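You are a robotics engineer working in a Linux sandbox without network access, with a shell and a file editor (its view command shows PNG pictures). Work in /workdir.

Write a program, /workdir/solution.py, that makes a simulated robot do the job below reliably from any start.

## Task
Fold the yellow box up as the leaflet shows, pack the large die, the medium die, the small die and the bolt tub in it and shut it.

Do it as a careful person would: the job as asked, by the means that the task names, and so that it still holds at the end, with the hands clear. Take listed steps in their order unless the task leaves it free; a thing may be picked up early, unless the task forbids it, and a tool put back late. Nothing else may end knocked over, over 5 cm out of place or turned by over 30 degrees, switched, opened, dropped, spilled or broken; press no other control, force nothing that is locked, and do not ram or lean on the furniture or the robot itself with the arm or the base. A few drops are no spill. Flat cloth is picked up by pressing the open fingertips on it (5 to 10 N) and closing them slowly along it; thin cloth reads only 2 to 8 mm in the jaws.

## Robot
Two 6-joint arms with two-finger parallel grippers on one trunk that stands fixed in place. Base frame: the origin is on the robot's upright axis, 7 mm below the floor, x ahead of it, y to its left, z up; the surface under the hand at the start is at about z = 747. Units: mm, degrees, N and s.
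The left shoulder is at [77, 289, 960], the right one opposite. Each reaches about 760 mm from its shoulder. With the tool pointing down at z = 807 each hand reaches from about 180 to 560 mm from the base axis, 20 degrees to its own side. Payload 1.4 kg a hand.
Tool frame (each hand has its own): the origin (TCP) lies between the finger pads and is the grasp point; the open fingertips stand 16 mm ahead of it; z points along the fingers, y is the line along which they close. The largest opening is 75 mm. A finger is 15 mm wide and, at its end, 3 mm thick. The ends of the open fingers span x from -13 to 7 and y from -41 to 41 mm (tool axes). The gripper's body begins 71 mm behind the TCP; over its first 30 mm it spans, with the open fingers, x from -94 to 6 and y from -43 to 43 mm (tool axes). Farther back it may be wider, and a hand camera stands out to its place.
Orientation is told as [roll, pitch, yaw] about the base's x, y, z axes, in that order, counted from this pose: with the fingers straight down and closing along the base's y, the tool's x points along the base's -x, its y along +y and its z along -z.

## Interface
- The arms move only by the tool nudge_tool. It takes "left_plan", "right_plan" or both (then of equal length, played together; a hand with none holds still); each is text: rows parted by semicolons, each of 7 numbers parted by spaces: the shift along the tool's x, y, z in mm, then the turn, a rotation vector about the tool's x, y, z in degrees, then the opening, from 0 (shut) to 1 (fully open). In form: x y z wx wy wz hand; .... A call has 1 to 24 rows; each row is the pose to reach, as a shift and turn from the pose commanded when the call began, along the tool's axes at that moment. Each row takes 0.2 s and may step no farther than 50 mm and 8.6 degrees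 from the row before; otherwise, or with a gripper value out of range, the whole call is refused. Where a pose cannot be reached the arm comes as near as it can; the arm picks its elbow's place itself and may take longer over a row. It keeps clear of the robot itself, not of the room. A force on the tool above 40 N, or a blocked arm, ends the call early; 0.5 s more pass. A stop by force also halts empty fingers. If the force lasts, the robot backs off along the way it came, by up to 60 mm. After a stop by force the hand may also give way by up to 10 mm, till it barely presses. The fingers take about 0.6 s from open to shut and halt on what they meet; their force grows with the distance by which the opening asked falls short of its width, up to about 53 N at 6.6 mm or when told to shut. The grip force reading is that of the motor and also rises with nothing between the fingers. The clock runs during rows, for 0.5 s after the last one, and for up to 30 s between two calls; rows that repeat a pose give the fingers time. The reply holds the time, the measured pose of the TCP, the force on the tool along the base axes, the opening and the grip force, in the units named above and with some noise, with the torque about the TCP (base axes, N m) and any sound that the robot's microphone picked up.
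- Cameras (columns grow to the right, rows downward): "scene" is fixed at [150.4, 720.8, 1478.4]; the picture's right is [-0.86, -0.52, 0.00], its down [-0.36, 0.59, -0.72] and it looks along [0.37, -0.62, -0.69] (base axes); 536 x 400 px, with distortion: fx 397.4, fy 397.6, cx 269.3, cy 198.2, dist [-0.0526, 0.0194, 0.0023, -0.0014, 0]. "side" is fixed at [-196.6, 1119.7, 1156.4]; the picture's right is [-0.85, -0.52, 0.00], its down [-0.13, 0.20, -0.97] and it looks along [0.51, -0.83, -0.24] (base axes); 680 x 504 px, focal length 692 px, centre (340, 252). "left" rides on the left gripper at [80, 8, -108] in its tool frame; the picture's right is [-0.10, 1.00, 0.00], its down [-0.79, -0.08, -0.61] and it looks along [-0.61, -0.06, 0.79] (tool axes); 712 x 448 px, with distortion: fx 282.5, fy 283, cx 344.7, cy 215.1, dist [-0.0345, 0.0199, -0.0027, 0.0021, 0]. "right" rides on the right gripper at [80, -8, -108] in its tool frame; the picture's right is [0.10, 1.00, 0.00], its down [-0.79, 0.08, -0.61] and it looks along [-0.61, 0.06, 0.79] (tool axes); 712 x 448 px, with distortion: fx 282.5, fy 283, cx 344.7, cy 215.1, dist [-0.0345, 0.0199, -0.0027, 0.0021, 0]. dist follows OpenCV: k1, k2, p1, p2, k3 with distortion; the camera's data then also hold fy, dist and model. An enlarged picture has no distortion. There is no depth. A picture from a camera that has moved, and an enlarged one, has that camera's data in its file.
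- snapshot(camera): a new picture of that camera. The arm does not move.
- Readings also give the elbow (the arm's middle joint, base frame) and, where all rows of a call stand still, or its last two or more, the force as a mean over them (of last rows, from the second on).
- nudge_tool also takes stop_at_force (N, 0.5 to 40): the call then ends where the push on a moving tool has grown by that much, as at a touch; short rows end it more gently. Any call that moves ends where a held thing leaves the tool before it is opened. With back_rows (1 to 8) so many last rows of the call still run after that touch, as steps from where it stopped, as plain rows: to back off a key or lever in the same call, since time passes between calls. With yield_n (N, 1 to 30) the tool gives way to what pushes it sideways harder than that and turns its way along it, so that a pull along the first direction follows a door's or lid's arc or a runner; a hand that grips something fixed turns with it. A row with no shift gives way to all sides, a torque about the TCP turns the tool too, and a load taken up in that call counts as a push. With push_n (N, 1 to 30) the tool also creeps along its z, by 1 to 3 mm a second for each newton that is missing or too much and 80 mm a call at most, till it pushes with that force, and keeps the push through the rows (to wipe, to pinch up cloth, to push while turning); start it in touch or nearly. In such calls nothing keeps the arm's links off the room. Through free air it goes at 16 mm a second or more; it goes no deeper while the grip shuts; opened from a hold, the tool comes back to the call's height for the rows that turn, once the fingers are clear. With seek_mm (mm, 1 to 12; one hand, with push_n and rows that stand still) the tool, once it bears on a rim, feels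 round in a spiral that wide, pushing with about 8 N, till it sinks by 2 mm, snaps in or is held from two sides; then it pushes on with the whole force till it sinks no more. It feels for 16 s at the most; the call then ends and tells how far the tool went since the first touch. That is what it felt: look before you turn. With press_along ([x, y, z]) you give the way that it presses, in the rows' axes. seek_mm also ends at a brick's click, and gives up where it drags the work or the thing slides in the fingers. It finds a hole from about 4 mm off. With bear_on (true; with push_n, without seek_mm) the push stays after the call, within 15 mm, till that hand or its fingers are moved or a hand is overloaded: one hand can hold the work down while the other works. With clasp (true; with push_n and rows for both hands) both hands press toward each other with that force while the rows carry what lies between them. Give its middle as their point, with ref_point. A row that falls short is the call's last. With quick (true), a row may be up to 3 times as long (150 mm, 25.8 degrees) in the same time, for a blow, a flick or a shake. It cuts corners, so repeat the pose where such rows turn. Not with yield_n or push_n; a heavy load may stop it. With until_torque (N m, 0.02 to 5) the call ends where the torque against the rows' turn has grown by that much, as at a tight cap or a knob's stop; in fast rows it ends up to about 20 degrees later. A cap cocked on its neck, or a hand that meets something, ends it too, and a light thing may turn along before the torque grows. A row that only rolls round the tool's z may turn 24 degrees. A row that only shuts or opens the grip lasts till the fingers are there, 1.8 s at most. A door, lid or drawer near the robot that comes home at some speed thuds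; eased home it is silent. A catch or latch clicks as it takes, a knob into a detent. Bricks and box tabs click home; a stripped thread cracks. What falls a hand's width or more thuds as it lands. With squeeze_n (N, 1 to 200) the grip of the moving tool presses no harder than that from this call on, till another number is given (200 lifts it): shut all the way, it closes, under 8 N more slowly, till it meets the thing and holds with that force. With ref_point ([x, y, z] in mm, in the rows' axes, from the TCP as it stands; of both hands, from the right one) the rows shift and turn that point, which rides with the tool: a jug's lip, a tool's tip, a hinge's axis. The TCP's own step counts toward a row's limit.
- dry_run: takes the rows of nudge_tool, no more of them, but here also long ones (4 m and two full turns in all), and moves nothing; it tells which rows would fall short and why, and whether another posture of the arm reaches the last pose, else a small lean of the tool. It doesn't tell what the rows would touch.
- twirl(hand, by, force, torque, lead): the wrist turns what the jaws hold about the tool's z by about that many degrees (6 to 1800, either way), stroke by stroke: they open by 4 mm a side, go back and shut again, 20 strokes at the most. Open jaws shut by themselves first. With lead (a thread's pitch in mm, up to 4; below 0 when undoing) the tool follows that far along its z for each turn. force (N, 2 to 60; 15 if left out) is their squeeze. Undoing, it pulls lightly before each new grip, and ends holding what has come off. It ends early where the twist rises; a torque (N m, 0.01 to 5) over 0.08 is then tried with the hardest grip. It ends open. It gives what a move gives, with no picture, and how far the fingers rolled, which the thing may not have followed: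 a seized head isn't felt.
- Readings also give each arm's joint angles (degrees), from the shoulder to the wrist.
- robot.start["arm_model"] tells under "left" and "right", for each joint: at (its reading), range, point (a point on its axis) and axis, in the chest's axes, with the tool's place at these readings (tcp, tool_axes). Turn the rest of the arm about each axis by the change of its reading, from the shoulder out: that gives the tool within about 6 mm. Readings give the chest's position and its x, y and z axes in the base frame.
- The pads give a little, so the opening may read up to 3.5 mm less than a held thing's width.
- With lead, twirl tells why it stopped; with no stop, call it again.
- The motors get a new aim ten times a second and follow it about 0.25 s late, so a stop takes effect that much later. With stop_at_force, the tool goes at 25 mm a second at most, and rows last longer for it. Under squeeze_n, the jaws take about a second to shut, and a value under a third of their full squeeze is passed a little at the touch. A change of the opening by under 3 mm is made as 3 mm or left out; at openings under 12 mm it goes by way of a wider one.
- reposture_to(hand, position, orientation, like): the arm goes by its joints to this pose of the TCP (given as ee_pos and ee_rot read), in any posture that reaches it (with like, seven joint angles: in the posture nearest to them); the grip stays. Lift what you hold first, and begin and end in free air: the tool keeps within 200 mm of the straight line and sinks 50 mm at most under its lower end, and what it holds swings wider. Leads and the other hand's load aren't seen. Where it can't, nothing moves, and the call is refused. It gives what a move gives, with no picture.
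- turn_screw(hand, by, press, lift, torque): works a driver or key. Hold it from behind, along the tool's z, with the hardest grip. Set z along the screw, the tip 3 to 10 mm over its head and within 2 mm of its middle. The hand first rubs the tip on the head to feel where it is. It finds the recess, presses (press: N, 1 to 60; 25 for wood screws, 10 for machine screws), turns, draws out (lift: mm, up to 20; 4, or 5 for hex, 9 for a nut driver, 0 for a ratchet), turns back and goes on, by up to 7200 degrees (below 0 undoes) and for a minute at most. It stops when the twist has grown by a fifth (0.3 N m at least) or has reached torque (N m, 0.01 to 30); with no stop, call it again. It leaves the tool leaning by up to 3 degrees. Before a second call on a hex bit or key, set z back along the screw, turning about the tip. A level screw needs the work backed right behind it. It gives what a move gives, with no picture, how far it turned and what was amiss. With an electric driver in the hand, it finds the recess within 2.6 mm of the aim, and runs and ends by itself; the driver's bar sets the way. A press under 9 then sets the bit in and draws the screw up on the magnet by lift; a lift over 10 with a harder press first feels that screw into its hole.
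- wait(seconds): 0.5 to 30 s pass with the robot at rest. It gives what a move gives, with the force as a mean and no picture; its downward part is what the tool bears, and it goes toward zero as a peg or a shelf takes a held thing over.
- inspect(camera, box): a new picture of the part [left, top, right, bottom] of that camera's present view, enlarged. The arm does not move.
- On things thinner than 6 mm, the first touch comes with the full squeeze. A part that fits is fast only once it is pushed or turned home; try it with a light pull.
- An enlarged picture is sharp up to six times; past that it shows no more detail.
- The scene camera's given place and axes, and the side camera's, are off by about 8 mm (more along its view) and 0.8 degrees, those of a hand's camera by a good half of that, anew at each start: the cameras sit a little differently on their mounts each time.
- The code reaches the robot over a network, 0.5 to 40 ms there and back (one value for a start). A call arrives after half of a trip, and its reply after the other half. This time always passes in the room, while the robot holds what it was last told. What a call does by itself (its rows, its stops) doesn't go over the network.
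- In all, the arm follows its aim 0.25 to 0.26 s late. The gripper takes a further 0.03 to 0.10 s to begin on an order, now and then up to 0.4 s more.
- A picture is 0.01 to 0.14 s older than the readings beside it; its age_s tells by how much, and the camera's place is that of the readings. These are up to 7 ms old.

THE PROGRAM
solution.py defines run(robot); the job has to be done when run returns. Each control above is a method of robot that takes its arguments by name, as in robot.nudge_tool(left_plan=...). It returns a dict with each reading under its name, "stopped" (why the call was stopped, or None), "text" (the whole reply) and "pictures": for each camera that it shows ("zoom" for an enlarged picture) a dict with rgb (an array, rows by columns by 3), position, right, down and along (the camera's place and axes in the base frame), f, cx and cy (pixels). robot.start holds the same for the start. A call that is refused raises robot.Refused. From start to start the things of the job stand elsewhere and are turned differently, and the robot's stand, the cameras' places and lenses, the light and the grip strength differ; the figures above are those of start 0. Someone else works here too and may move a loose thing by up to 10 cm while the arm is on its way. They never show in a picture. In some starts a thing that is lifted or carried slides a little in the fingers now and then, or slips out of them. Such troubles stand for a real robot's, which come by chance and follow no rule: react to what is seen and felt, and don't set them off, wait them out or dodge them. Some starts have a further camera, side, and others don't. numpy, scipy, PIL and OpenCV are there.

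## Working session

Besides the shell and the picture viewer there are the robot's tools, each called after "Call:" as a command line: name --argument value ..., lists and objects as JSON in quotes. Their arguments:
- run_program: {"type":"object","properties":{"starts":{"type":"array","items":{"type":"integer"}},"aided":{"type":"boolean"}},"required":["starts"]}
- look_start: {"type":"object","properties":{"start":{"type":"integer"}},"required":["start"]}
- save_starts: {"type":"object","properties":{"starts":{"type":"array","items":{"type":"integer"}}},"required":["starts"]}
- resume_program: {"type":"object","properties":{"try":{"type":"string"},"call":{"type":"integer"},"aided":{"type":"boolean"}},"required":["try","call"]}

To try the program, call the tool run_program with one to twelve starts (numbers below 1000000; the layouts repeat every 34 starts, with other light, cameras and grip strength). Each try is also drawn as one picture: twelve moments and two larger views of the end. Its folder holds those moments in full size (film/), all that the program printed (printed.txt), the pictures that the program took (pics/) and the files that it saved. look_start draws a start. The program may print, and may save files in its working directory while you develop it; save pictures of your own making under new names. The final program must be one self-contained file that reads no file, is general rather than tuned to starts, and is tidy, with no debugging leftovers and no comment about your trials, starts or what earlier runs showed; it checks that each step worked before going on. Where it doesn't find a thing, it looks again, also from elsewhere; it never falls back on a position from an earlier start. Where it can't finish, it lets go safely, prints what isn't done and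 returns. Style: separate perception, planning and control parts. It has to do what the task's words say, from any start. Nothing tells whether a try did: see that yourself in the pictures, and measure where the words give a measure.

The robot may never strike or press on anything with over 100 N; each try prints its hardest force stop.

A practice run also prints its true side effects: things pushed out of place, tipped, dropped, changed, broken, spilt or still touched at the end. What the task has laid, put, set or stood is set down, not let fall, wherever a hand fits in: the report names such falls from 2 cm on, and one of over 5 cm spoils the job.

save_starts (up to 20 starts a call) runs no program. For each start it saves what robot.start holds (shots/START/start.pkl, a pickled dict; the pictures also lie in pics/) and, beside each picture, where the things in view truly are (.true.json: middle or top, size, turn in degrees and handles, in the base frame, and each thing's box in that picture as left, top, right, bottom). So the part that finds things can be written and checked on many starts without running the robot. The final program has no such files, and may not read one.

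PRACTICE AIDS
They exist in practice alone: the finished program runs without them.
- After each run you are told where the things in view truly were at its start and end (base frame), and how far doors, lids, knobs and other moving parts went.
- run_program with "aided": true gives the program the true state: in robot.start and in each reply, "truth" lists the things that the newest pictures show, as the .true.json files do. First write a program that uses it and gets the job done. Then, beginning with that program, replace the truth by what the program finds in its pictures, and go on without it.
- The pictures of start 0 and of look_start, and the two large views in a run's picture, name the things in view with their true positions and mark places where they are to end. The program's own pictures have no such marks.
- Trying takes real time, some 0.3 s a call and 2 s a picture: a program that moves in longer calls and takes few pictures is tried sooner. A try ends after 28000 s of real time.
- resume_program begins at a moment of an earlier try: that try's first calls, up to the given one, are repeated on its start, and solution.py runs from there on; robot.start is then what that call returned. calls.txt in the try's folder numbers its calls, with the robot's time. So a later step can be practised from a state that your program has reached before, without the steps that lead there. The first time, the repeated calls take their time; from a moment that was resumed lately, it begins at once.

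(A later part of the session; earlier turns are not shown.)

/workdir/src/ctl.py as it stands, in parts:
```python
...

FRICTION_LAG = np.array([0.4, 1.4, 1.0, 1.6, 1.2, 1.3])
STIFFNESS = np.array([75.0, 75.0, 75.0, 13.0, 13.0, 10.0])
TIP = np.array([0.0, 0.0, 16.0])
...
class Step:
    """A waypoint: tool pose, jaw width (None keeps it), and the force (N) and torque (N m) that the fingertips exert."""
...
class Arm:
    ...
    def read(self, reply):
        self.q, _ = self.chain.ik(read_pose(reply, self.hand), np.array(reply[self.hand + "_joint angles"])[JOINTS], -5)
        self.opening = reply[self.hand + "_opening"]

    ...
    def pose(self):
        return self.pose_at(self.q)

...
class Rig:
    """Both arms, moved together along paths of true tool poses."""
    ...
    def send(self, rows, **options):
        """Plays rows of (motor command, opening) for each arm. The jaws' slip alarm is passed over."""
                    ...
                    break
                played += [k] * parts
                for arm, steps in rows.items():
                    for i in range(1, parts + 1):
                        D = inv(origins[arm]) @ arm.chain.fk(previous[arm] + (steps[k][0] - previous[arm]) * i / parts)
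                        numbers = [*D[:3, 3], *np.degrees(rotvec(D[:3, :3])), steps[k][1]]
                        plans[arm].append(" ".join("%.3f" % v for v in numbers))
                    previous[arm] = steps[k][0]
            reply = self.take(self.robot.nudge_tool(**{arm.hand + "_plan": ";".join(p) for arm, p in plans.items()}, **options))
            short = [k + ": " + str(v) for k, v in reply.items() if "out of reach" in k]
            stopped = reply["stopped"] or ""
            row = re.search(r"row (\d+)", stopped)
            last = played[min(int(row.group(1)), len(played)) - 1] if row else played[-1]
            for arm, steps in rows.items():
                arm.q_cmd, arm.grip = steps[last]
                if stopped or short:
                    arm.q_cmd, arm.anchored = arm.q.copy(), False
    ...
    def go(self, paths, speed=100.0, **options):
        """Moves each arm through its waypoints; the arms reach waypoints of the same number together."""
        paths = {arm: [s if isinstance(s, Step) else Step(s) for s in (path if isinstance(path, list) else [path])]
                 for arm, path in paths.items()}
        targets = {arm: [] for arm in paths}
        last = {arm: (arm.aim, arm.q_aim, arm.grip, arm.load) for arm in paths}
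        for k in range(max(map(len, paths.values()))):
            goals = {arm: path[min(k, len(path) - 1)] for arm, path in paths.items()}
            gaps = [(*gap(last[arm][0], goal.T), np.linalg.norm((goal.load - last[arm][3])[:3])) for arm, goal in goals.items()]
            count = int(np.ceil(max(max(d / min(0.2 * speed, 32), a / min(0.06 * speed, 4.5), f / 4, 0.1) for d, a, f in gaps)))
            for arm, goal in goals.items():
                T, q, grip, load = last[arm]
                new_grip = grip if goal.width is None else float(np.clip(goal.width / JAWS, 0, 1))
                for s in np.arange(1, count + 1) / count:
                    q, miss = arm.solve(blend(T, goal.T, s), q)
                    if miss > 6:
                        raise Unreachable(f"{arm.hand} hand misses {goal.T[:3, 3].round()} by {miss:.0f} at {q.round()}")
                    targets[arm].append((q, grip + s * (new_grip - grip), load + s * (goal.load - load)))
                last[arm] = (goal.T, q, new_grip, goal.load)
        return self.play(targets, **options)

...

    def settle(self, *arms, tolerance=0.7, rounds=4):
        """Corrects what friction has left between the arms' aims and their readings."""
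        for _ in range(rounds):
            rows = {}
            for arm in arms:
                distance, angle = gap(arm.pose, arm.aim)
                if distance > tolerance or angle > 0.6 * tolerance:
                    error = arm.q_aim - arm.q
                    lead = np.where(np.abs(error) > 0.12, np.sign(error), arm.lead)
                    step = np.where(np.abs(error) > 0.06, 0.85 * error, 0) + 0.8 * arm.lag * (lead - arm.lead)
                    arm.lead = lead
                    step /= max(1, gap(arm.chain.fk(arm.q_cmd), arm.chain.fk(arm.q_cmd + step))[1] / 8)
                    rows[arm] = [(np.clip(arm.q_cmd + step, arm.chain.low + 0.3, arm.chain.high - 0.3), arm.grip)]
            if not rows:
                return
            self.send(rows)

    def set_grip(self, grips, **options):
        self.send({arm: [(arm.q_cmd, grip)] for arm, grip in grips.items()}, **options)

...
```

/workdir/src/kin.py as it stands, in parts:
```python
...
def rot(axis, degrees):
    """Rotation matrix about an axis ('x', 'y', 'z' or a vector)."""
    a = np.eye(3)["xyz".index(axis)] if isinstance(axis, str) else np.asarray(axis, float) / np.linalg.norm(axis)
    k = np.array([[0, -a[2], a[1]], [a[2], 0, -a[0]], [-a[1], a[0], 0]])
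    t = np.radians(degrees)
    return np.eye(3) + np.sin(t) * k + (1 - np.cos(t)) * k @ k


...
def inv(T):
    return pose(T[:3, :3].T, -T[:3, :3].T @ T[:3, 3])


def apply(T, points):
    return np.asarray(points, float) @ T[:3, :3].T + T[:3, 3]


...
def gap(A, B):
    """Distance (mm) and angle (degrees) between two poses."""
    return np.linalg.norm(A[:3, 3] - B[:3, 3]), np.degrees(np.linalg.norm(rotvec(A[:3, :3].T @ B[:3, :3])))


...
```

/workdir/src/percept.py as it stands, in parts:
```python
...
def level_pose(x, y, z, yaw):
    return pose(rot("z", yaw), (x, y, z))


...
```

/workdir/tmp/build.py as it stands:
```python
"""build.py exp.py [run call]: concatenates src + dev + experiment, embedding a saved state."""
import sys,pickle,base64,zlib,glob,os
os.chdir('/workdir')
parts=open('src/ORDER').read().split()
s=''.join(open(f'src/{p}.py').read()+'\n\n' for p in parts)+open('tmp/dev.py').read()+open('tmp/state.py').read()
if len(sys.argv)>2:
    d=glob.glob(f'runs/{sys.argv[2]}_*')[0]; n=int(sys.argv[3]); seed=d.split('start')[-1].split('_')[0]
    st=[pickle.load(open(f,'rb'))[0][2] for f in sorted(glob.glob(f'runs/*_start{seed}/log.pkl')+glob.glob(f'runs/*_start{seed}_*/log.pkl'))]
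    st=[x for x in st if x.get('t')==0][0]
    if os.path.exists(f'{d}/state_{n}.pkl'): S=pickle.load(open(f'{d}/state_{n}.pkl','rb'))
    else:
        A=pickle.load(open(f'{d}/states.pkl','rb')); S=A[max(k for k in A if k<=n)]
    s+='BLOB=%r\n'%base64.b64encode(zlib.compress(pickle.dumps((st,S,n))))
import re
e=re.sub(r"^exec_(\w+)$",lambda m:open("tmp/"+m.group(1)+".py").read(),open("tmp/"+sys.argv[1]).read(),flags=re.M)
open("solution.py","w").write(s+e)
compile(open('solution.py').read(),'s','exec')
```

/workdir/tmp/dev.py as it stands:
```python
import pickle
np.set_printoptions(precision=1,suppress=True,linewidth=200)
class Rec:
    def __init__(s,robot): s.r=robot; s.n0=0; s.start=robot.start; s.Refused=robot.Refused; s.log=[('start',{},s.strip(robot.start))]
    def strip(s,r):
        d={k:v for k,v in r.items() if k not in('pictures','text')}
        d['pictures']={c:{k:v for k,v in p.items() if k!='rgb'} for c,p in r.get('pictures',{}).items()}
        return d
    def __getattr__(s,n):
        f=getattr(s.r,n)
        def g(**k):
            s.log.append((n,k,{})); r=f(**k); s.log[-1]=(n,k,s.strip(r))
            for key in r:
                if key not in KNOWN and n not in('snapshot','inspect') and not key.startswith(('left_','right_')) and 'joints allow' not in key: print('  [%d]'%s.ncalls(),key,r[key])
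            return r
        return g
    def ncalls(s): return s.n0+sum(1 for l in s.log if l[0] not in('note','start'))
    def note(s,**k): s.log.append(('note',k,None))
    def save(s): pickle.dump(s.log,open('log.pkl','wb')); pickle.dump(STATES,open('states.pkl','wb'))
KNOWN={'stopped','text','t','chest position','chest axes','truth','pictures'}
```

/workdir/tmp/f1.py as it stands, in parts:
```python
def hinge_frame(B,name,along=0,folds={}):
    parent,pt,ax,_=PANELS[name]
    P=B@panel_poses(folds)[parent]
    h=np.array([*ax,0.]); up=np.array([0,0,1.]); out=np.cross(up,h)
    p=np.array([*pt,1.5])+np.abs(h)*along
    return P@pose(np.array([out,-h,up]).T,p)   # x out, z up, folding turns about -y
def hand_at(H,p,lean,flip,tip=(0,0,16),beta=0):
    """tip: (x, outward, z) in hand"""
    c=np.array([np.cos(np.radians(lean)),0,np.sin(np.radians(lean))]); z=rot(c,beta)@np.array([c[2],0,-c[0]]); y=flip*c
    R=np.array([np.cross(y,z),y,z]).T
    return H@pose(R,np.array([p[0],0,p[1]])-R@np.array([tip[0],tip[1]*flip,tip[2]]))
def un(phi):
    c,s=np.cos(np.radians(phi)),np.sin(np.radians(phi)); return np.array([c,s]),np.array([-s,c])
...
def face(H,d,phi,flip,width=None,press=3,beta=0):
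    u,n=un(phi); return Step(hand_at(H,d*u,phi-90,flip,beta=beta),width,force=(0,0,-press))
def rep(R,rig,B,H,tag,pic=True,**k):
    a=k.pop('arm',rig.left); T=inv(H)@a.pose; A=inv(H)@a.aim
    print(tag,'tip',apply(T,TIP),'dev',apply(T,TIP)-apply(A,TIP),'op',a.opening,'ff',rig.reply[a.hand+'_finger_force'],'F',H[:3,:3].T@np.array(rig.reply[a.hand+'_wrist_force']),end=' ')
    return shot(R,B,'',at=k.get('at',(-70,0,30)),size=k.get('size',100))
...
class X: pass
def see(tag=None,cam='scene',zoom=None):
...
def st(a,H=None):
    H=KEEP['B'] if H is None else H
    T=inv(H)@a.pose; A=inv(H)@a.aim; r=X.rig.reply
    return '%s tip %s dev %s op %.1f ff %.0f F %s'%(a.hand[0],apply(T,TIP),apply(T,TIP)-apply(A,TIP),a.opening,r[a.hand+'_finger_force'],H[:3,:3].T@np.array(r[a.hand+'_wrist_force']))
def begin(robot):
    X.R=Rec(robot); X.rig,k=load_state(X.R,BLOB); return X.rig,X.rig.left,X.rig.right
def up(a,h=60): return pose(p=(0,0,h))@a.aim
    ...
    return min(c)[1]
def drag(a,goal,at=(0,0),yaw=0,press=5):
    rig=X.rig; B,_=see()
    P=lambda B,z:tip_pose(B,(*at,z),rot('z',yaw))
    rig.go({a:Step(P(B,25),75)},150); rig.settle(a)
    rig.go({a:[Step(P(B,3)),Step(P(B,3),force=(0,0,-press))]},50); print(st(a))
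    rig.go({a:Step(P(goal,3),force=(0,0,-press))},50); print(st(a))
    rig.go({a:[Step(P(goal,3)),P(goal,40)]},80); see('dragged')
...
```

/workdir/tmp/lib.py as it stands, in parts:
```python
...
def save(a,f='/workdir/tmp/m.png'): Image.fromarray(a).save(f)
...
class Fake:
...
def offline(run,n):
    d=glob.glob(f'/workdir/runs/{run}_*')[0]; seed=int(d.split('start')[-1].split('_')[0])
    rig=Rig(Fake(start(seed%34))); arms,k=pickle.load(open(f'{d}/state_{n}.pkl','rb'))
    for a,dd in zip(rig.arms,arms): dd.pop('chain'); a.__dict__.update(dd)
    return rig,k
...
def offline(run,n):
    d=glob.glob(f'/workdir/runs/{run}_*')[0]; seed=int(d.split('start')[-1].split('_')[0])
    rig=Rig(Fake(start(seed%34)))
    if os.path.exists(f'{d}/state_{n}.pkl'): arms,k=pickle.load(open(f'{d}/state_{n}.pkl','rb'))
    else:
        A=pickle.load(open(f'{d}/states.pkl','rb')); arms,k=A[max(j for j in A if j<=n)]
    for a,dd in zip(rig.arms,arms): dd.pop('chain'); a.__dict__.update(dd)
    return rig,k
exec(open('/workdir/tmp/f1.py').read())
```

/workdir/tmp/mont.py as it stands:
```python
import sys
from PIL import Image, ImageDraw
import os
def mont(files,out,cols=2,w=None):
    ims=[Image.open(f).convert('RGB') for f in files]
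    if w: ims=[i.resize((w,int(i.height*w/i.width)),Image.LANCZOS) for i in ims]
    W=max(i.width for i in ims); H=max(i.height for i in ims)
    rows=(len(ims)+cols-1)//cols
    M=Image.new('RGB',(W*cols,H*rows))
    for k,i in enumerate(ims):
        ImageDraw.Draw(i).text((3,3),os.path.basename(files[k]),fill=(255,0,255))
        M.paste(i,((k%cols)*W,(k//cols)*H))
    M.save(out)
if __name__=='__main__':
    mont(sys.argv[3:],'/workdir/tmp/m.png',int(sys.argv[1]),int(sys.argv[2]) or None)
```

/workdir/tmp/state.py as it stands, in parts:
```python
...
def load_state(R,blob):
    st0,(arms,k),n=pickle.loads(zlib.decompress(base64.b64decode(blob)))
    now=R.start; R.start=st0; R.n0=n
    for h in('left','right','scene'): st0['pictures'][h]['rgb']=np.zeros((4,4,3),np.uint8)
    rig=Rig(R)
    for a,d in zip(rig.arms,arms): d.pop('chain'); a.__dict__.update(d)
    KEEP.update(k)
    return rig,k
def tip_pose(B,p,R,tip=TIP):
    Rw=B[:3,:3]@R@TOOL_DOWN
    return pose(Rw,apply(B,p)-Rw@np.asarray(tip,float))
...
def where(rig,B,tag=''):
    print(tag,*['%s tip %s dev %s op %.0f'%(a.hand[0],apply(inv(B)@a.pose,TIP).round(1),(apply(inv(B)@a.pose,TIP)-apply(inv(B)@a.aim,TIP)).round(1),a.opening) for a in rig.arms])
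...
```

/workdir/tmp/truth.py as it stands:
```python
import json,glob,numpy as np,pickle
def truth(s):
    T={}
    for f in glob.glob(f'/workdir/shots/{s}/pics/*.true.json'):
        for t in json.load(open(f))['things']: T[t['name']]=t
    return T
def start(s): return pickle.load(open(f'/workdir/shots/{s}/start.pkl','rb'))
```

```bash
cd /workdir/tmp; cat > logh.py <<'E'
"""logh.py run hinge along lo hi [arm]: both fingertips in the hinge frame for each call"""
from lib import *
run,name,along,lo,hi=sys.argv[1],sys.argv[2],*map(float,sys.argv[3:6]); hand=int(sys.argv[6]) if len(sys.argv)>6 else 0
d=glob.glob(f'/workdir/runs/{run}_*')[0]
S=pickle.load(open(d+'/states.pkl','rb')); log=[l for l in pickle.load(open(d+'/log.pkl','rb')) if l[0] not in('note','start')]
seed=int(d.split('start')[-1].split('_')[0]); rig=Rig(Fake(start(seed%34)))
n0=min(S)-1-[l[0] for l in log].index('nudge_tool')
for n in sorted(S):
    if not lo<=n<=hi: continue
    arms,k=S[n]; H=hinge_frame(k['B'],name,along); r=log[n-n0-1][2]; a=rig.arms[hand]; dd=dict(arms[hand]); dd.pop('chain'); a.__dict__.update(dd)
    T=inv(H)@a.pose; A=inv(H)@a.aim; f=np.sign(T[0,1])
    lean=lambda T:np.degrees(np.arctan2(T[0,2],-T[2,2]))
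    print(n,'t%.1f'%r['t'],'in',apply(T,(-3,-f*a.opening/2,16))[::2],'out',apply(T,(-3,f*a.opening/2,16))[::2],'lean %.1f aim %.1f pitch %.1f'%(lean(T),lean(A),np.degrees(T[1,2])),'op %.1f ff %.0f'%(a.opening,r[a.hand+'_finger_force']),H[:3,:3].T@np.array(r[a.hand+'_wrist_force']))
E
python3 logh.py 036 near_side 0 38 48; python3 logh.py 036 near_wing 200 58 64;  python3 logh.py 036 far_wing 200 78 84;  python3 logh.py 036 flap 0 98 108
```

```text
38 t51.0 in [-16.5   9.8] out [55.7  7.5] lean -1.8 aim -1.5 pitch 0.2 op 72.2 ff 0 [-1.5  3.3 -0.8]
39 t51.8 in [-14.    9.4] out [58.2  7.8] lean -1.2 aim -1.5 pitch -0.1 op 72.2 ff 0 [-2.1  1.5 -0.7]
40 t53.0 in [-14.7   9.6] out [54.   7.3] lean -2.0 aim -1.5 pitch 0.2 op 68.8 ff 0 [-2.   3.  -0.1]
41 t55.0 in [-12.7   0.4] out [56.1 -2.1] lean -2.1 aim -1.5 pitch -0.4 op 68.8 ff 0 [ 1.4  0.6 24.3]
42 t55.7 in [-14.2   0.3] out [54.3 -1.5] lean -1.5 aim -1.5 pitch -1.3 op 68.5 ff 0 [ 7.3  0.5 21.3]
43 t61.3 in [-14.1   0.3] out [49.2 -2.1] lean -2.1 aim -1.5 pitch -1.5 op 63.3 ff 6 [ 4.   1.  20.4]
44 t63.0 in [-12.8   0.4] out [47.5  7.5] lean 6.7 aim 8.0 pitch -1.7 op 60.7 ff 9 [ 5.6 -1.  21.5]
46 t64.8 in [-11.3   0.7] out [43.5 17.6] lean 17.2 aim 18.0 pitch -1.4 op 57.4 ff 7 [ 4.  -1.1 20.8]
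48 t66.9 in [-8.2  1.3] out [23.1 17.2] lean 26.9 aim 28.0 pitch -0.6 op 35.1 ff 0 [-2.5 -0.8 15.8]
58 t76.5 in [-2.2  8.4] out [50.7  7.7] lean -0.8 aim -1.5 pitch -0.0 op 52.9 ff 0 [-2.1  2.3 -2.2]
59 t77.4 in [-10.4  11.2] out [42.5  9.3] lean -2.1 aim -1.5 pitch 0.2 op 52.9 ff 0 [-0.6 -0.2 -2.1]
60 t78.2 in [-3.3  9.1] out [49.6  8.2] lean -1.0 aim -1.5 pitch -0.1 op 52.9 ff 0 [-1.5  0.6 -2.2]
61 t80.1 in [-0.3 -0.7] out [52.2 -1.3] lean -0.6 aim -1.5 pitch -0.3 op 52.5 ff 0 [ 1.3  1.7 27.6]
62 t80.9 in [-1.5  0. ] out [51.  0.] lean -0.0 aim -1.5 pitch -0.5 op 52.5 ff 0 [ 5.5  0.7 23.9]
63 t86.4 in [-0.9  0. ] out [42.  -0.3] lean -0.4 aim -1.5 pitch -0.9 op 42.9 ff 12 [ 2.9  1.2 22.1]
64 t88.3 in [-1.1  0.5] out [19.8  3.1] lean 7.1 aim 8.0 pitch -1.2 op 21.1 ff 0 [ 1.  -0.1 17.5]
78 t101.2 in [-24.9   9.6] out [44.3  7.2] lean -2.0 aim -1.5 pitch 0.3 op 69.2 ff 0 [-5.9  0.5  0.5]
79 t102.0 in [-19.6  10.1] out [49.6  8.8] lean -1.1 aim -1.5 pitch -0.0 op 69.2 ff 0 [-4.4  0.1  2.4]
80 t102.9 in [-25.9   8.3] out [43.2  5.7] lean -2.1 aim -1.5 pitch 0.2 op 69.2 ff 0 [ 0.1 -0.3  1.6]
81 t104.9 in [-24.5  -2.1] out [44.2 -4.2] lean -1.8 aim -1.5 pitch -0.2 op 68.8 ff 0 [ 1.6 -2.  24.7]
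82 t105.6 in [-26.1  -1.4] out [42.7 -3.2] lean -1.5 aim -1.5 pitch -0.2 op 68.8 ff 0 [ 6.9 -2.6 19.7]
83 t111.2 in [-23.6  -1.2] out [37.3 -2.6] lean -1.3 aim -1.5 pitch -0.3 op 61.0 ff 12 [ 5.8 -1.9 18.6]
84 t113.6 in [-23.8  -0.3] out [17.7  4.3] lean 6.4 aim 8.0 pitch 0.1 op 41.8 ff 0 [ 2.9 -0.5 19.3]
98 t130.9 in [-5.6 10.3] out [47.2  9.1] lean -1.3 aim -1.6 pitch 0.0 op 52.9 ff 0 [-0.8  4.5  0.8]
99 t131.7 in [-6.1  9.3] out [46.8  7.8] lean -1.6 aim -1.6 pitch -0.4 op 52.9 ff 0 [-1.5  0.8  2.3]
100 t132.5 in [-6.8  8.5] out [46.   6.9] lean -1.8 aim -1.6 pitch 0.1 op 52.9 ff 0 [-0.4  1.5  0.8]
101 t134.5 in [-7.5 -1.5] out [45.3 -3.7] lean -2.4 aim -1.6 pitch 0.4 op 52.9 ff 0 [ 2.  -1.3 23.8]
102 t135.2 in [-9.2 -0.8] out [43.6 -3. ] lean -2.4 aim -1.6 pitch 0.3 op 52.9 ff 0 [ 3.5 -1.3 23.8]
103 t140.8 in [-8.5 -1. ] out [40.6 -3.2] lean -2.6 aim -1.6 pitch 0.3 op 49.2 ff 15 [ 3.3 -2.  23.2]
104 t142.5 in [-8.3  0. ] out [40.3  5.1] lean 6.0 aim 7.9 pitch 0.7 op 48.8 ff 13 [ 2.7  3.3 17.9]
106 t144.3 in [-9.8  0. ] out [36.4 13.4] lean 16.2 aim 17.9 pitch 1.4 op 48.1 ff 8 [ 1.6  1.5 21.4]
108 t147.2 in [3.1 0.9] out [15.5  9.7] lean 35.3 aim 35.9 pitch 1.1 op 15.2 ff 0 [ 1.3  0.9 17.5]
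```

```bash
cd /workdir/tmp; cat > b2.py <<'E'
from lib import *
np.set_printoptions(precision=2,suppress=True,linewidth=220,formatter={'float':lambda v:'%5.2f'%v})
S=pickle.load(open(glob.glob('/workdir/runs/036_*')[0]+'/states.pkl','rb'))
prev=None
for n in sorted(S):
    a=S[n][0][0]
    if prev is not None and (35<=n<=40 or 55<=n<=60 or 75<=n<=80 or 95<=n<=100):
        print(n,'dcmd',a['q_cmd']-prev['q_cmd'],'dq',a['q']-prev['q'],'cmd-q',a['q_cmd']-a['q'],'err',a['q_aim']-a['q'])
    prev=a
E
python3 b2.py
```

```text
35 dcmd [47.11 16.07  2.87 -22.81  3.48 -43.75] dq [46.59 15.72  2.51 -20.41  1.45 -43.10] cmd-q [ 0.44  1.37 -1.12 -1.09  1.14 -1.49] err [ 0.04 -0.03 -0.12  0.51 -0.06 -0.19]
36 dcmd [-0.00  4.00  3.36 -5.36 -0.00 -0.00] dq [ 0.11  3.76  2.01 -5.25  0.09 -0.70] cmd-q [ 0.33  1.62  0.23 -1.20  1.05 -0.79] err [-0.07  0.22 -0.77  0.40 -0.15  0.51]
37 dcmd [-0.06  0.19 -2.25  2.90 -2.05  2.51] dq [ 0.02  0.36 -0.92  0.67 -0.28  0.82] cmd-q [ 0.26  1.44 -1.10  1.03 -0.72  0.90] err [-0.08 -0.14  0.15 -0.27  0.13 -0.31]
38 dcmd [-0.07 -2.36  1.73 -2.79  2.03 -2.34] dq [ 0.01 -0.10  0.17 -0.67  0.31 -0.49] cmd-q [ 0.17 -0.82  0.46 -1.08  1.00 -0.95] err [-0.10 -0.05 -0.02  0.41 -0.18  0.18]
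39 dcmd [-0.08  0.00  0.00  2.91 -2.08  2.23] dq [-0.02  0.01  0.04  0.53 -0.32  0.28] cmd-q [ 0.11 -0.83  0.41  1.29 -0.76  0.99] err [-0.08 -0.06 -0.06 -0.13  0.13 -0.11]
40 dcmd [-0.07  0.00 -0.05 -2.67  2.03 -0.09] dq [-0.01 -0.03  0.03 -0.71  0.37  0.39] cmd-q [ 0.04 -0.81  0.33 -0.66  0.90  0.50] err [-0.08 -0.03 -0.09  0.59 -0.24 -0.50]
55 dcmd [-28.58 -22.54 36.26 -14.91  0.62 -30.02] dq [-27.71 -22.57 36.19 -13.95  1.73 -26.74] cmd-q [-0.57 -1.51  1.01 -2.27  0.70 -2.21] err [-0.17 -0.11  0.01 -0.67 -0.45 -0.91]
56 dcmd [ 0.00  9.07  1.66 -7.93 -0.00  0.01] dq [ 0.04  6.25  2.11 -8.50 -0.07 -1.06] cmd-q [-0.60  1.32  0.56 -1.70  0.77 -1.14] err [-0.21 -0.08 -0.44 -0.10 -0.38  0.15]
57 dcmd [-0.18 -0.07 -1.97 -0.09 -2.21  2.20] dq [-0.28  0.19 -0.61 -0.70 -0.43  0.04] cmd-q [-0.50  1.06 -0.80 -1.09 -1.01  1.02] err [ 0.07 -0.27  0.17  0.60  0.04  0.11]
58 dcmd [ 0.06 -2.47  1.75  3.07  0.00  0.09] dq [-0.13 -0.15  0.48  0.79 -0.23  0.36] cmd-q [-0.31 -1.26  0.47  1.20 -0.78  0.75] err [ 0.21 -0.12 -0.30 -0.19  0.28 -0.25]
59 dcmd [ 0.82 -0.10 -1.86 -2.72  2.15 -2.29] dq [ 0.32 -0.06 -0.80 -0.38  0.40 -0.58] cmd-q [ 0.19 -1.30 -0.59 -1.14  0.97 -0.96] err [-0.11 -0.06  0.50  0.20 -0.13  0.33]
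60 dcmd [-0.09  0.00  2.02  2.73 -2.03  2.36] dq [ 0.06  0.06  0.60  0.46 -0.23  0.36] cmd-q [ 0.03 -1.36  0.84  1.13 -0.83  1.04] err [-0.17 -0.12 -0.10 -0.26  0.10 -0.03]
75 dcmd [-11.82 36.88 -59.33 27.95 -2.75 -13.67] dq [-10.80 33.93 -57.28 24.91 -0.18 -11.61] cmd-q [-0.45  1.76 -1.05  1.41 -1.10 -0.85] err [-0.05  0.36 -0.05 -0.19  0.10  0.45]
76 dcmd [-0.00  3.21  3.48 -7.89 -0.00  0.00] dq [-0.03  3.67  1.23 -4.54 -0.20 -0.13] cmd-q [-0.42  1.30  1.20 -1.94 -0.90 -0.71] err [-0.02 -0.10  0.20 -0.34  0.30  0.59]
77 dcmd [ 0.00 -0.09  0.17 -0.29  2.17  2.58] dq [ 0.03 -0.04  0.97 -1.33  0.41  0.74] cmd-q [-0.46  1.25  0.40 -0.89  0.85  1.13] err [-0.06 -0.06 -0.77  0.99 -0.12 -0.15]
78 dcmd [ 0.00  0.00 -2.25  3.41 -0.10 -2.21] dq [-0.03 -0.02 -0.58  1.33 -0.00 -0.03] cmd-q [-0.43  1.28 -1.27  1.19  0.75 -1.06] err [-0.03 -0.03 -0.19 -0.33 -0.12 -0.13]
79 dcmd [ 0.00  0.00 -0.16 -2.84 -0.10 -0.11] dq [-0.09  0.02 -0.41 -0.56 -0.04 -0.39] cmd-q [-0.34  1.25 -1.03 -1.09  0.69 -0.77] err [ 0.06 -0.06  0.22  0.23 -0.08  0.26]
80 dcmd [ 0.00  0.00  1.78  2.76 -0.07  2.30] dq [ 0.03 -0.00  0.73  0.31  0.01  0.43] cmd-q [-0.37  1.26  0.03  1.35  0.62  1.10] err [ 0.03 -0.06 -0.51 -0.08 -0.09 -0.16]
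95 dcmd [-15.87 -15.59 25.41 -14.19 -1.52 77.02] dq [-15.67 -12.22 23.84 -10.26 -1.49 75.30] cmd-q [-0.61 -1.65  0.29 -0.84 -0.93  0.98] err [-0.21 -0.25 -0.71  0.76  0.27 -0.32]
96 dcmd [ 0.03  6.89  1.35 -5.44  0.00  0.01] dq [-0.15  3.70  1.25 -4.86 -0.20  0.25] cmd-q [-0.43  1.54  0.39 -1.43 -0.74  0.74] err [-0.05  0.14 -0.61  0.17  0.46 -0.56]
97 dcmd [ 0.00  0.12 -2.12  2.71  2.31 -2.56] dq [-0.00 -0.01 -0.07  0.02  0.39 -0.80] cmd-q [-0.43  1.66 -1.65  1.26  1.19 -1.02] err [-0.05  0.15 -0.53  0.16  0.07  0.24]
98 dcmd [ 0.00  0.13 -0.45  0.13  0.06  2.28] dq [ 0.05  0.13 -0.71  0.38  0.41  0.45] cmd-q [-0.48  1.67 -1.39  1.02  0.84  0.81] err [-0.11  0.02  0.18 -0.22 -0.34 -0.22]
99 dcmd [-0.09  0.00  1.75 -2.75 -2.21 -2.26] dq [-0.03  0.06  0.15 -0.60 -0.31 -0.43] cmd-q [-0.55  1.61  0.21 -1.13 -1.06 -1.03] err [-0.08 -0.03  0.03  0.38 -0.03  0.21]
100 dcmd [-0.07  0.00  0.00  2.88  0.00  2.26] dq [-0.04  0.02  0.35  0.12 -0.20  0.36] cmd-q [-0.58  1.59 -0.14  1.63 -0.86  0.87] err [-0.04 -0.05 -0.32  0.25  0.17 -0.15]
```

```bash
cd /workdir; python3 - <<'E'
s=open('src/ctl.py').read()
s=s.replace("FRICTION_LAG = np.array([0.4, 1.4, 1.0, 1.6, 1.2, 1.3])","FRICTION_LAG = np.array([0.42, 1.45, 0.9, 1.35, 0.95, 1.05])")
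a=s.index('    def settle(self'); b=s.index('    def set_grip(')
s=s[:a]+'''    def settle(self, *arms, tolerance=1.2, rounds=4):
        """Corrects what friction has left between the arms' aims and their readings."""
        for _ in range(rounds):
            rows = {}
            for arm in arms:
                distance, angle = gap(arm.pose @ pose(p=TIP), arm.aim @ pose(p=TIP))
                if distance > tolerance or angle > 0.8 * tolerance:
                    error = arm.q_aim - arm.q
                    lead = np.where(np.abs(error) > [0.08, 0.1, 0.12, 0.2, 0.2, 0.4], np.sign(error), 0)
                    pull = (arm.q_cmd - arm.q) * lead
                    step = 0.75 * error * np.abs(lead) + lead * np.maximum(0.72 * arm.lag - pull, 0)
                    arm.lead = np.where(lead == 0, arm.lead, lead)
                    rows[arm] = [(np.clip(arm.q_cmd + step, arm.chain.low + 0.3, arm.chain.high - 0.3), arm.grip)] * 2
            if not rows:
                return
            self.send(rows)

'''+s[b:]
open('src/ctl.py','w').write(s)
s=open('tmp/state.py').read()
s=s.replace("d.pop('chain'); a.__dict__.update(d)\n    KEEP","d.pop('chain'); d.pop('lag'); a.__dict__.update(d)\n    KEEP")
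open('tmp/state.py','w').write(s)
s=open('tmp/f1.py').read()
s=s[:s.index('def drag(')]
s+='''
def lean_of(a,H):
    T=inv(H)@a.pose; return np.degrees(np.arctan2(T[0,2],-T[2,2]))
def pinch_lift(a,name,L,along,f,inner=14,roll=21,press=20,squeeze=10):
    rig=X.rig; B,F=KEEP['B'],KEEP['F']; H=hinge_frame(B,name,along,F); phi=F.get(name,0)
    w=min(75,L+inner+8); lean=-np.degrees(3/w)-0.6
    P=lambda z,lean,w,force=0,width=None:Step(hand_at(H,(-inner,z),lean,f,(-3,-w/2,16)),width,force=(0,0,-force))
    if apply(inv(H)@a.aim,TIP)[2]>45 or abs(apply(inv(H)@a.aim,TIP)[1])>20: rig.go({a:[up(a,30),P(50,lean,w,0,w)]},150)
    rig.go({a:P(8+L*np.sin(np.radians(phi)),lean,w,0,w)},80,squeeze_n=200); rig.settle(a,tolerance=2)
    rig.go({a:[P(1.5,lean,w),P(1.5,lean,w,press)]},60)
    def level(need):
        nonlocal lean
        for _ in range(3):
            drop=-a.opening*np.sin(np.radians(lean_of(a,H)))
            if drop>need or phi>5: break
            lean-=1+np.degrees((need-drop)/w); rig.go({a:P(1.5,lean,w,press)},60)
        return drop
    d0=level(2.5)
    rig.go({a:[P(1.5,lean,w-k,press,0) for k in (1,2,3,4,5,6)]},60,squeeze_n=squeeze)
    w=a.opening; d1=level(2.0)
    print(' ',name,'drop %.1f %.1f lean %.1f'%(d0,d1,lean),st(a,H))
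    if w>25: rig.go({a:[P(1.5,roll,w,press)]},70); see('  rolled op %.0f'%a.opening)
    rig.go({a:P(1.5,roll/2,w,press/3)},80); rig.go({a:[P(1.5,roll/2,w+k,0,w+k) for k in (5,10,15)]+[P(25,0,w+15)]},80,squeeze_n=200); see('  lifted')
def two_point(H,L,phi,lean,s,flip,press=3,extra=0,beta=0,rise=0):
    u,n=un(phi); E=L*u-1.5*n; r=np.radians(phi-lean)
    w=min(75-extra,(3+s*np.cos(r))/np.sin(r))
    return Step(pose(p=rise*H[:3,2])@hand_at(H,E-s*un(lean+90)[0]-w/2*un(lean)[0],lean,flip,beta=beta),w+extra if w+extra>3.5 else 0,force=(0,0,-press))
def grip_panel(a,name,L,along,f,s,lean=0,beta=0):
    rig=X.rig; B,F=KEEP['B'],KEEP['F']; H=hinge_frame(B,name,along,F); phi=F[name]
    s=min(s,L*np.sin(np.radians(phi))-2.5) if lean==0 else s
    P=lambda p,**k:two_point(H,L,p,lean,s,f,beta=beta,**k)
    rig.go({a:P(phi,extra=16,press=0,rise=s+8)},120,squeeze_n=200); rig.settle(a,tolerance=2)
    rig.go({a:P(phi,extra=14,press=1)},50)
    rig.go({a:[P(phi,extra=7),P(phi)]+[P(p) for p in np.linspace(phi,90+lean,int((90+lean-phi)/3)+2)[1:]]+[P(90+lean)]*2},40)
    see('  gripped s=%.0f '%s+st(a,H)); return H,s
def let_go(a,H,L,f,s,rest,lean=0,beta=0):
    P=lambda p,**k:two_point(H,L,p,lean,s,f,beta=beta,**k)
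    X.rig.go({a:[P(90+lean,press=1)]+[P(p,press=1) for p in np.linspace(90+lean,rest,6)[1:] if p<89+lean]+[P(min(rest,89+lean),extra=20,press=0),P(min(rest,89+lean),extra=20,press=0,rise=s+12)]},80); see('  let go')
def raise_panel(a,name,L,along,f,inner=14,need=13):
    for k in range(5):
        phi=KEEP['F'].get(name,0)
        if L*np.sin(np.radians(phi))>need: return
        pinch_lift(a,name,L,along,f,inner,roll=21 if phi<4 else 29)
    raise RuntimeError('no lift')
'''
open('tmp/f1.py','w').write(s)
E
cat > tmp/e7.py <<'E'
exec_f1
def run(robot):
    rig,L,Rr=begin(robot)
    try:
        B,F=see('start')
        rig.go({Rr:tip_pose(B,(-100,-380,170),np.eye(3))},200)
        f=-1; LS=48.2
        raise_panel(L,'near_side',LS,0,f)
        H,s=grip_panel(L,'near_side',LS,0,f,14)
        H=hinge_frame(level_pose(385,95,B[2,3],5),'near_side')
        rig.go({L:face(H,LS-s,90,f,press=0)},60); see('carried')
        let_go(L,H,LS,f,s,46)
        H,s=grip_panel(L,'near_side',LS,10,f,22,lean=-25,beta=45)
        rig.go({L:[face(H,LS-s,p,f,beta=45) for p in np.linspace(70,140,8)]},100); see('over')
        rig.go({L:[face(H,LS-s,p,f,beta=45) for p in np.linspace(140,78,8)]},120)
        let_go(L,H,LS,f,s,78,lean=-12,beta=45)
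        f=1
        raise_panel(L,'far_side',LS,10,f)
        H,s=grip_panel(L,'far_side',LS,10,f,14)
        let_go(L,H,LS,f,s,46)
        H,s=grip_panel(L,'far_side',LS,10,f,22)
        rig.go({L:[face(H,LS-s,p,f) for p in np.linspace(90,140,8)]},100); see('over')
        rig.go({L:[face(H,LS-s,p,f) for p in np.linspace(140,90,8)]},120)
        let_go(L,H,LS,f,s,78)
        rig.go({L:tip_pose(KEEP['B'],(-20,0,130),rot('z',-60))},120); see('end','left')
    finally: X.R.save()
E
python3 tmp/build.py e7.py 022 31
```

```text
(no output)
```

Call:
resume_program --try "022_start10" --call 31 --aided true

```text
start 10: the program crashed; ended at 86 s after 31 calls; force stops 1, the hardest at 40 N; side effects: none; picture: runs/037_start10/film.png
truly, at the start (base frame, mm): yellow box middle [433.0, 79.0, 733.0], turned 8.0 degrees; large die middle [606.0, -165.0, 748.0], turned -45.0 degrees; yellow box inside top [433.0, 81.0, 734.0], turned 8.0 degrees; medium die middle [403.0, -212.0, 746.0], turned 47.0 degrees; small die middle [490.0, -215.0, 745.0], turned 85.0 degrees; bolt tub middle [366.0, -135.0, 747.0], turned 47.0 degrees; yellow box left side middle [324.0, 64.0, 733.0], turned to 0.0 degrees (shut 90.0, open 0.0); yellow box left front ear middle [337.0, -32.0, 733.0], turned to -0.0 degrees (shut 90.0, open 0.0); yellow box left back ear middle [311.0, 159.0, 733.0], turned to 0.0 degrees (shut 90.0, open 0.0); yellow box front wall middle [446.0, -15.0, 733.0], turned to -0.0 degrees (shut 90.0, open 0.0); yellow box wall top middle [450.0, -43.0, 733.0], turned to -0.0 degrees (shut 90.0, open 0.0); yellow box back wall middle [420.0, 174.0, 733.0], turned to -0.0 degrees (shut 90.0, open 0.0); yellow box inner wall middle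 [454.0, -69.0, 733.0], turned to 0.0 degrees (shut 90.0, open 0.0); yellow box left lid wing middle [309.0, 253.0, 733.0], turned to 0.0 degrees (shut 90.0, open 0.0); yellow box lid middle [408.0, 264.0, 733.0], turned to -0.0 degrees (shut 90.0, open 0.0); yellow box right side middle [543.0, 94.0, 733.0], turned to 0.0 degrees (shut 90.0, open 0.0)
truly, at the end (base frame, mm): yellow box middle [439.0, 81.0, 733.0], turned 8.0 degrees; large die middle [606.0, -165.0, 748.0], turned -45.0 degrees; yellow box inside top [438.0, 83.0, 734.0], turned 8.0 degrees; medium die middle [403.0, -212.0, 746.0], turned 47.0 degrees; small die middle [490.0, -215.0, 745.0], turned 85.0 degrees; bolt tub middle [366.0, -135.0, 747.0], turned 47.0 degrees; yellow box left side middle [330.0, 65.0, 740.0], turned to 18.8 degrees (shut 90.0, open 0.0); yellow box left back ear middle [317.0, 159.0, 740.0], turned to 0.0 degrees (shut 90.0, open 0.0); yellow box left front ear middle [345.0, -31.0, 740.0], turned to -0.0 degrees (shut 90.0, open 0.0); yellow box back wall middle [425.0, 176.0, 733.0], turned to 0.0 degrees (shut 90.0, open 0.0); yellow box front wall middle [453.0, -14.0, 733.0], turned to 0.1 degrees (shut 90.0, open 0.0); yellow box wall top middle [457.0, -41.0, 733.0], turned to -0.0 degrees (shut 90.0, open 0.0); yellow box inner wall middle [461.0, -68.0, 733.0], turned to -0.0 degrees (shut 90.0, open 0.0); yellow box left lid wing middle [312.0, 253.0, 733.0], turned to 0.0 degrees (shut 90.0, open 0.0); yellow box lid middle [411.0, 265.0, 733.0], turned to -0.0 degrees (shut 90.0, open 0.0); yellow box right side middle [548.0, 97.0, 733.0], turned to 0.0 degrees (shut 90.0, open 0.0)
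truly, parts that move: yellow box left side turns from 90 (shut) to 0 (open) degrees: 0 at the start, 0 to 39.4 on the way, 18.8 at the end; yellow box left front ear turns from 90 (shut) to 0 (open) degrees: -0 at the start, -0 to -0 on the way, -0 at the end; yellow box left back ear turns from 90 (shut) to 0 (open) degrees: 0 at the start, 0 to 0 on the way, 0 at the end; yellow box front wall turns from 90 (shut) to 0 (open) degrees: -0 at the start, -0 to 0.2 on the way, 0.1 at the end; yellow box wall top turns from 90 (shut) to 0 (open) degrees: -0 at the start, -0 to -0 on the way, -0 at the end; yellow box back wall turns from 90 (shut) to 0 (open) degrees: -0 at the start, -0 to -0 on the way, 0 at the end; yellow box inner wall turns from 90 (shut) to 0 (open) degrees: 0 at the start, 0 to 0 on the way, -0 at the end; yellow box left lid wing turns from 90 (shut) to 0 (open) degrees: 0 at the start, 0 to 0 on the way, 0 at the end
start #32 box 425 74 yaw 7.2 tilt 0 
  near_side drop 3.3 2.5 lean -3.0 l tip [21.  -4.3 -0.8] dev [ 3.  -1.3 -0.6] op 58.1 ff 10 F [ 3.8 -1.3 23.6]
  rolled op 40 #40 box 425 74 yaw 7.2 tilt 0 ns=4
  lifted #43 box 425 74 yaw 7.2 tilt 0 ns=4
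  near_side drop 2.9 2.4 lean -3.0 l tip [21.6 -5.8 -0.6] dev [ 3.5 -2.8 -0.4] op 59.6 ff 4 F [ 4.1 -0.7 23.2]
  rolled op 28 #48 box 425 74 yaw 7.2 tilt 0 ns=8
  lifted #51 box 425 74 yaw 7.2 tilt 0 ns=8
  near_side drop 2.6 2.5 lean -3.0 l tip [21.7 -6.1 -0.7] dev [ 3.7 -3.1 -0.5] op 59.6 ff 6 F [ 2.4  0.3 20.8]
  rolled op 44 #56 box 428 75 yaw 7.5 tilt 0 ns=39
  lifted #59 box 428 75 yaw 7.8 tilt 0 ns=17
  [62] stops so far 1, the hardest at 40 N
  [62] stopped in row 3 (left hand) the force on the tool passed its limit at 40 N (the readings are from after the stop); the commanded pose is now the measured one
Traceback (most recent call last):
  File "solution.py", line 766, in run
    H,s=grip_panel(L,'near_side',LS,0,f,14)
        ~~~~~~~~~~^^^^^^^^^^^^^^^^^^^^^^^^^
  File "solution.py", line 747, in grip_panel
    rig.go({a:[P(phi,extra=7),P(phi)]+[P(p) for p in np.linspace(phi,90+lean,int((90+lean-phi)/3)+2)[1:]]+[P(90+lean)]*2},40)
    ~~~~~~^^^^^^^^^^^^^^^^^^^^^^^^^^^^^^^^^^^^^^^^^^^^^^^^^^^^^^^^^^^^^^^^^^^^^^^^^^^^^^^^^^^^^^^^^^^^^^^^^^^^^^^^^^^^^^^^^^^
  File "solution.py", line 516, in go
    return self.play(targets, **options)
           ~~~~~~~~~^^^^^^^^^^^^^^^^^^^^
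  File "solution.py", line 519, in play
    return self.send({arm: [(arm.command(q, load), grip) for q, grip, load in steps] for arm, steps in targets.items()}, **options)
           ~~~~~~~~~^^^^^^^^^^^^^^^^^^^^^^^^^^^^^^^^^^^^^^^^^^^^^^^^^^^^^^^^^^^^^^^^^^^^^^^^^^^^^^^^^^^^^^^^^^^^^^^^^^^^^^^^^^^^^^^
  File "solution.py", line 622, in _send2
    r=_send(self,*a,**k)
  File "solution.py", line 493, in send
    raise Unreachable(stopped + str(short))
<run_path>.Unreachable: stopped in row 3 (left hand): the force on the tool passed its limit at 40 N (the readings are from after the stop); the commanded pose is now the measured one[]
```

```bash
cd /workdir/tmp; python3 logh.py 037 near_side 0 35 62; python3 - <<'E'
import pickle
log=[l for l in pickle.load(open('/workdir/runs/037_start10/log.pkl','rb')) if l[0] not in('note','start')]
l=log[-1]; print(l[1]['left_plan'][:400]); print({k:v for k,v in l[2].items() if k.startswith('left') or k=='t'})
E
```

```text
35 t49.5 in [-11.9   6.3] out [60.3  3.3] lean -2.4 aim -3.0 pitch -0.6 op 72.2 ff 0 [-0.5  0.5  2. ]
36 t50.4 in [-14.6   6.9] out [57.5  2.8] lean -3.3 aim -3.0 pitch 0.1 op 72.2 ff 0 [ 2.2 -2.4  2. ]
37 t52.2 in [-12.2   1. ] out [59.5 -2.3] lean -2.7 aim -3.0 pitch 0.1 op 71.8 ff 0 [ 0.8 -1.3 25.7]
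38 t54.4 in [-8.   0.4] out [50.1 -2.1] lean -2.4 aim -3.0 pitch -1.0 op 58.1 ff 10 [ 3.8 -1.3 23.6]
39 t56.7 in [-7.5  0.7] out [29.6 14.7] lean 20.6 aim 21.0 pitch -0.5 op 39.6 ff 0 [ 2.4 -1.8 20.1]
41 t58.3 in [-2.1  3.4] out [11.9  5.4] lean 8.2 aim 10.5 pitch 0.2 op 14.1 ff 0 [-5.3  2.8  5.7]
42 t60.3 in [-9.7 22.2] out [63.2 23.6] lean 1.1 aim -0.0 pitch -0.1 op 72.9 ff 0 [-3.8  2.6 -1.7]
44 t61.6 in [-12.9  10.6] out [56.9  7.1] lean -2.9 aim -3.0 pitch -0.1 op 69.9 ff 0 [-1.  -0.6  2.6]
45 t63.3 in [-10.1   0.2] out [59.4 -2.7] lean -2.4 aim -3.0 pitch -0.2 op 69.6 ff 0 [-2.4  0.8 26. ]
46 t65.2 in [-8.2  0.6] out [51.3 -1.8] lean -2.3 aim -3.0 pitch -1.0 op 59.6 ff 4 [ 4.1 -0.7 23.2]
47 t68.1 in [-6.3  1. ] out [18.8 14.4] lean 28.1 aim 29.0 pitch -0.8 op 28.5 ff 0 [ 1.  -1.6 18. ]
49 t69.7 in [3.5 3.7] out [3.5 3.7] lean 11.7 aim 14.5 pitch 0.3 op 0.0 ff 43 [-5.1  1.8  2.8]
50 t71.9 in [-11.4  21.1] out [63.  22.1] lean 0.8 aim -0.0 pitch -0.3 op 74.4 ff 0 [-3.9  3.8 -3. ]
52 t73.2 in [-14.2  13.3] out [56.   9.7] lean -3.0 aim -3.0 pitch -0.0 op 70.3 ff 0 [-1.2 -0.1  2.4]
53 t75.2 in [-9.5 -0.5] out [60.4 -3.1] lean -2.1 aim -3.0 pitch -0.5 op 69.9 ff 0 [-2.9  1.2 24.3]
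54 t77.0 in [-8.1  0.5] out [51.5 -2. ] lean -2.4 aim -3.0 pitch -1.0 op 59.6 ff 6 [ 2.4  0.3 20.8]
55 t79.4 in [-2.   0.9] out [36.5 23.1] lean 29.9 aim 29.0 pitch -1.3 op 44.4 ff 11 [ 5.4 -1.9 18.9]
57 t80.8 in [2.9 3.7] out [45.5 15.9] lean 15.9 aim 14.5 pitch -0.1 op 44.4 ff 11 [-3.1  3.7  6.4]
58 t83.0 in [-8.6 21.7] out [66.5 23. ] lean 1.0 aim -0.0 pitch -0.2 op 75.1 ff 0 [-2.9  3.8 -1.2]
60 t84.3 in [-8.4 20.3] out [55.6 20.2] lean -0.1 aim -0.0 pitch 0.1 op 64.0 ff 0 [ 3.  -4.4  2. ]
61 t85.2 in [-5.2  2.9] out [55.5  3.1] lean 0.2 aim -0.0 pitch -0.5 op 60.7 ff 0 [0.7 1.2 6.6]
1.835 -2.001 3.915 0.444 0.288 0.001 0.735;1.835 -2.001 3.915 0.444 0.288 0.001 0.642;-5.187 -4.286 -16.133 -0.501 -1.170 0.567 0.544;0.354 -9.549 -19.376 0.309 0.109 0.583 0.471;0.445 -10.724 -21.645 0.305 0.108 0.583 0.414;0.512 -11.379 -23.855 0.303 0.108 0.583 0.367;-0.364 -11.052 -26.429 0.221 -0.023 0.581 0.329;-3.336 -8.888 -29.981 -0.056 -0.466 0.610 0.297;-7.721 -4.690 -34.406 -0.499 -1.1
{'t': 86.3, 'left_ee_pos': [326.0, 60.3, 751.9], 'left_ee_rot': [0.8, -0.4, -79.7], 'left_wrist_force': [-1.3, -0.3, 3.2], 'left_torque': [-0.03, -0.18, -0.06], 'left_opening': 41.4, 'left_finger_force': 5.2, 'left_joint angles': [46.1, 42.3, 0.0, 101.6, 35.3, 90.4, -33.6], 'left_elbow': [196.9, 157.2, 1155.0], "left joints allow a turn about the tool's z of": [80.0, -160.0]}
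```

```bash
cd /workdir; python3 - <<'E'
s=open('src/ctl.py').read()
s=s.replace("a / min(0.06 * speed, 4.5)","a / min(0.06 * speed, 6.5)")
open('src/ctl.py','w').write(s)
s=open('tmp/f1.py').read()
s=s.replace("for k in (1,2,3,4,5,6)]},60,squeeze_n=squeeze)","for k in np.linspace(1,6,9)]},60,squeeze_n=squeeze)")
s=s.replace("rig.go({a:[P(1.5,roll,w,press)]},70)","rig.go({a:[P(1.5,roll,w,press)]},110)")
s=s.replace("""    rig.go({a:[P(phi,extra=7),P(phi)]+[P(p) for p in np.linspace(phi,90+lean,int((90+lean-phi)/3)+2)[1:]]+[P(90+lean)]*2},40)
""","""    path=[P(phi,extra=9),P(phi,extra=4),P(phi)]+[P(p) for p in phi+(90+lean-phi)*np.linspace(0,1,19)[1:]**1.4]+[P(90+lean)]*2
    widths=[q.width for q in path]
    for q,w in zip(path[3:],widths[2:]): q.width=w
    rig.go({a:path},60,squeeze_n=28)
""")
s=s.replace("roll=21 if phi<4 else 29","roll=26 if phi<4 else 30")
open('tmp/f1.py','w').write(s)
s=open('tmp/e7.py').read()
s=s.replace("np.linspace(70,140,8)]},100)","np.linspace(70,140,8)]},100,squeeze_n=200)").replace("np.linspace(90,140,8)]},100)","np.linspace(90,140,8)]},100,squeeze_n=200)")
open('tmp/e7.py','w').write(s)
E
python3 tmp/build.py e7.py 022 31
```

```text
(no output)
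```

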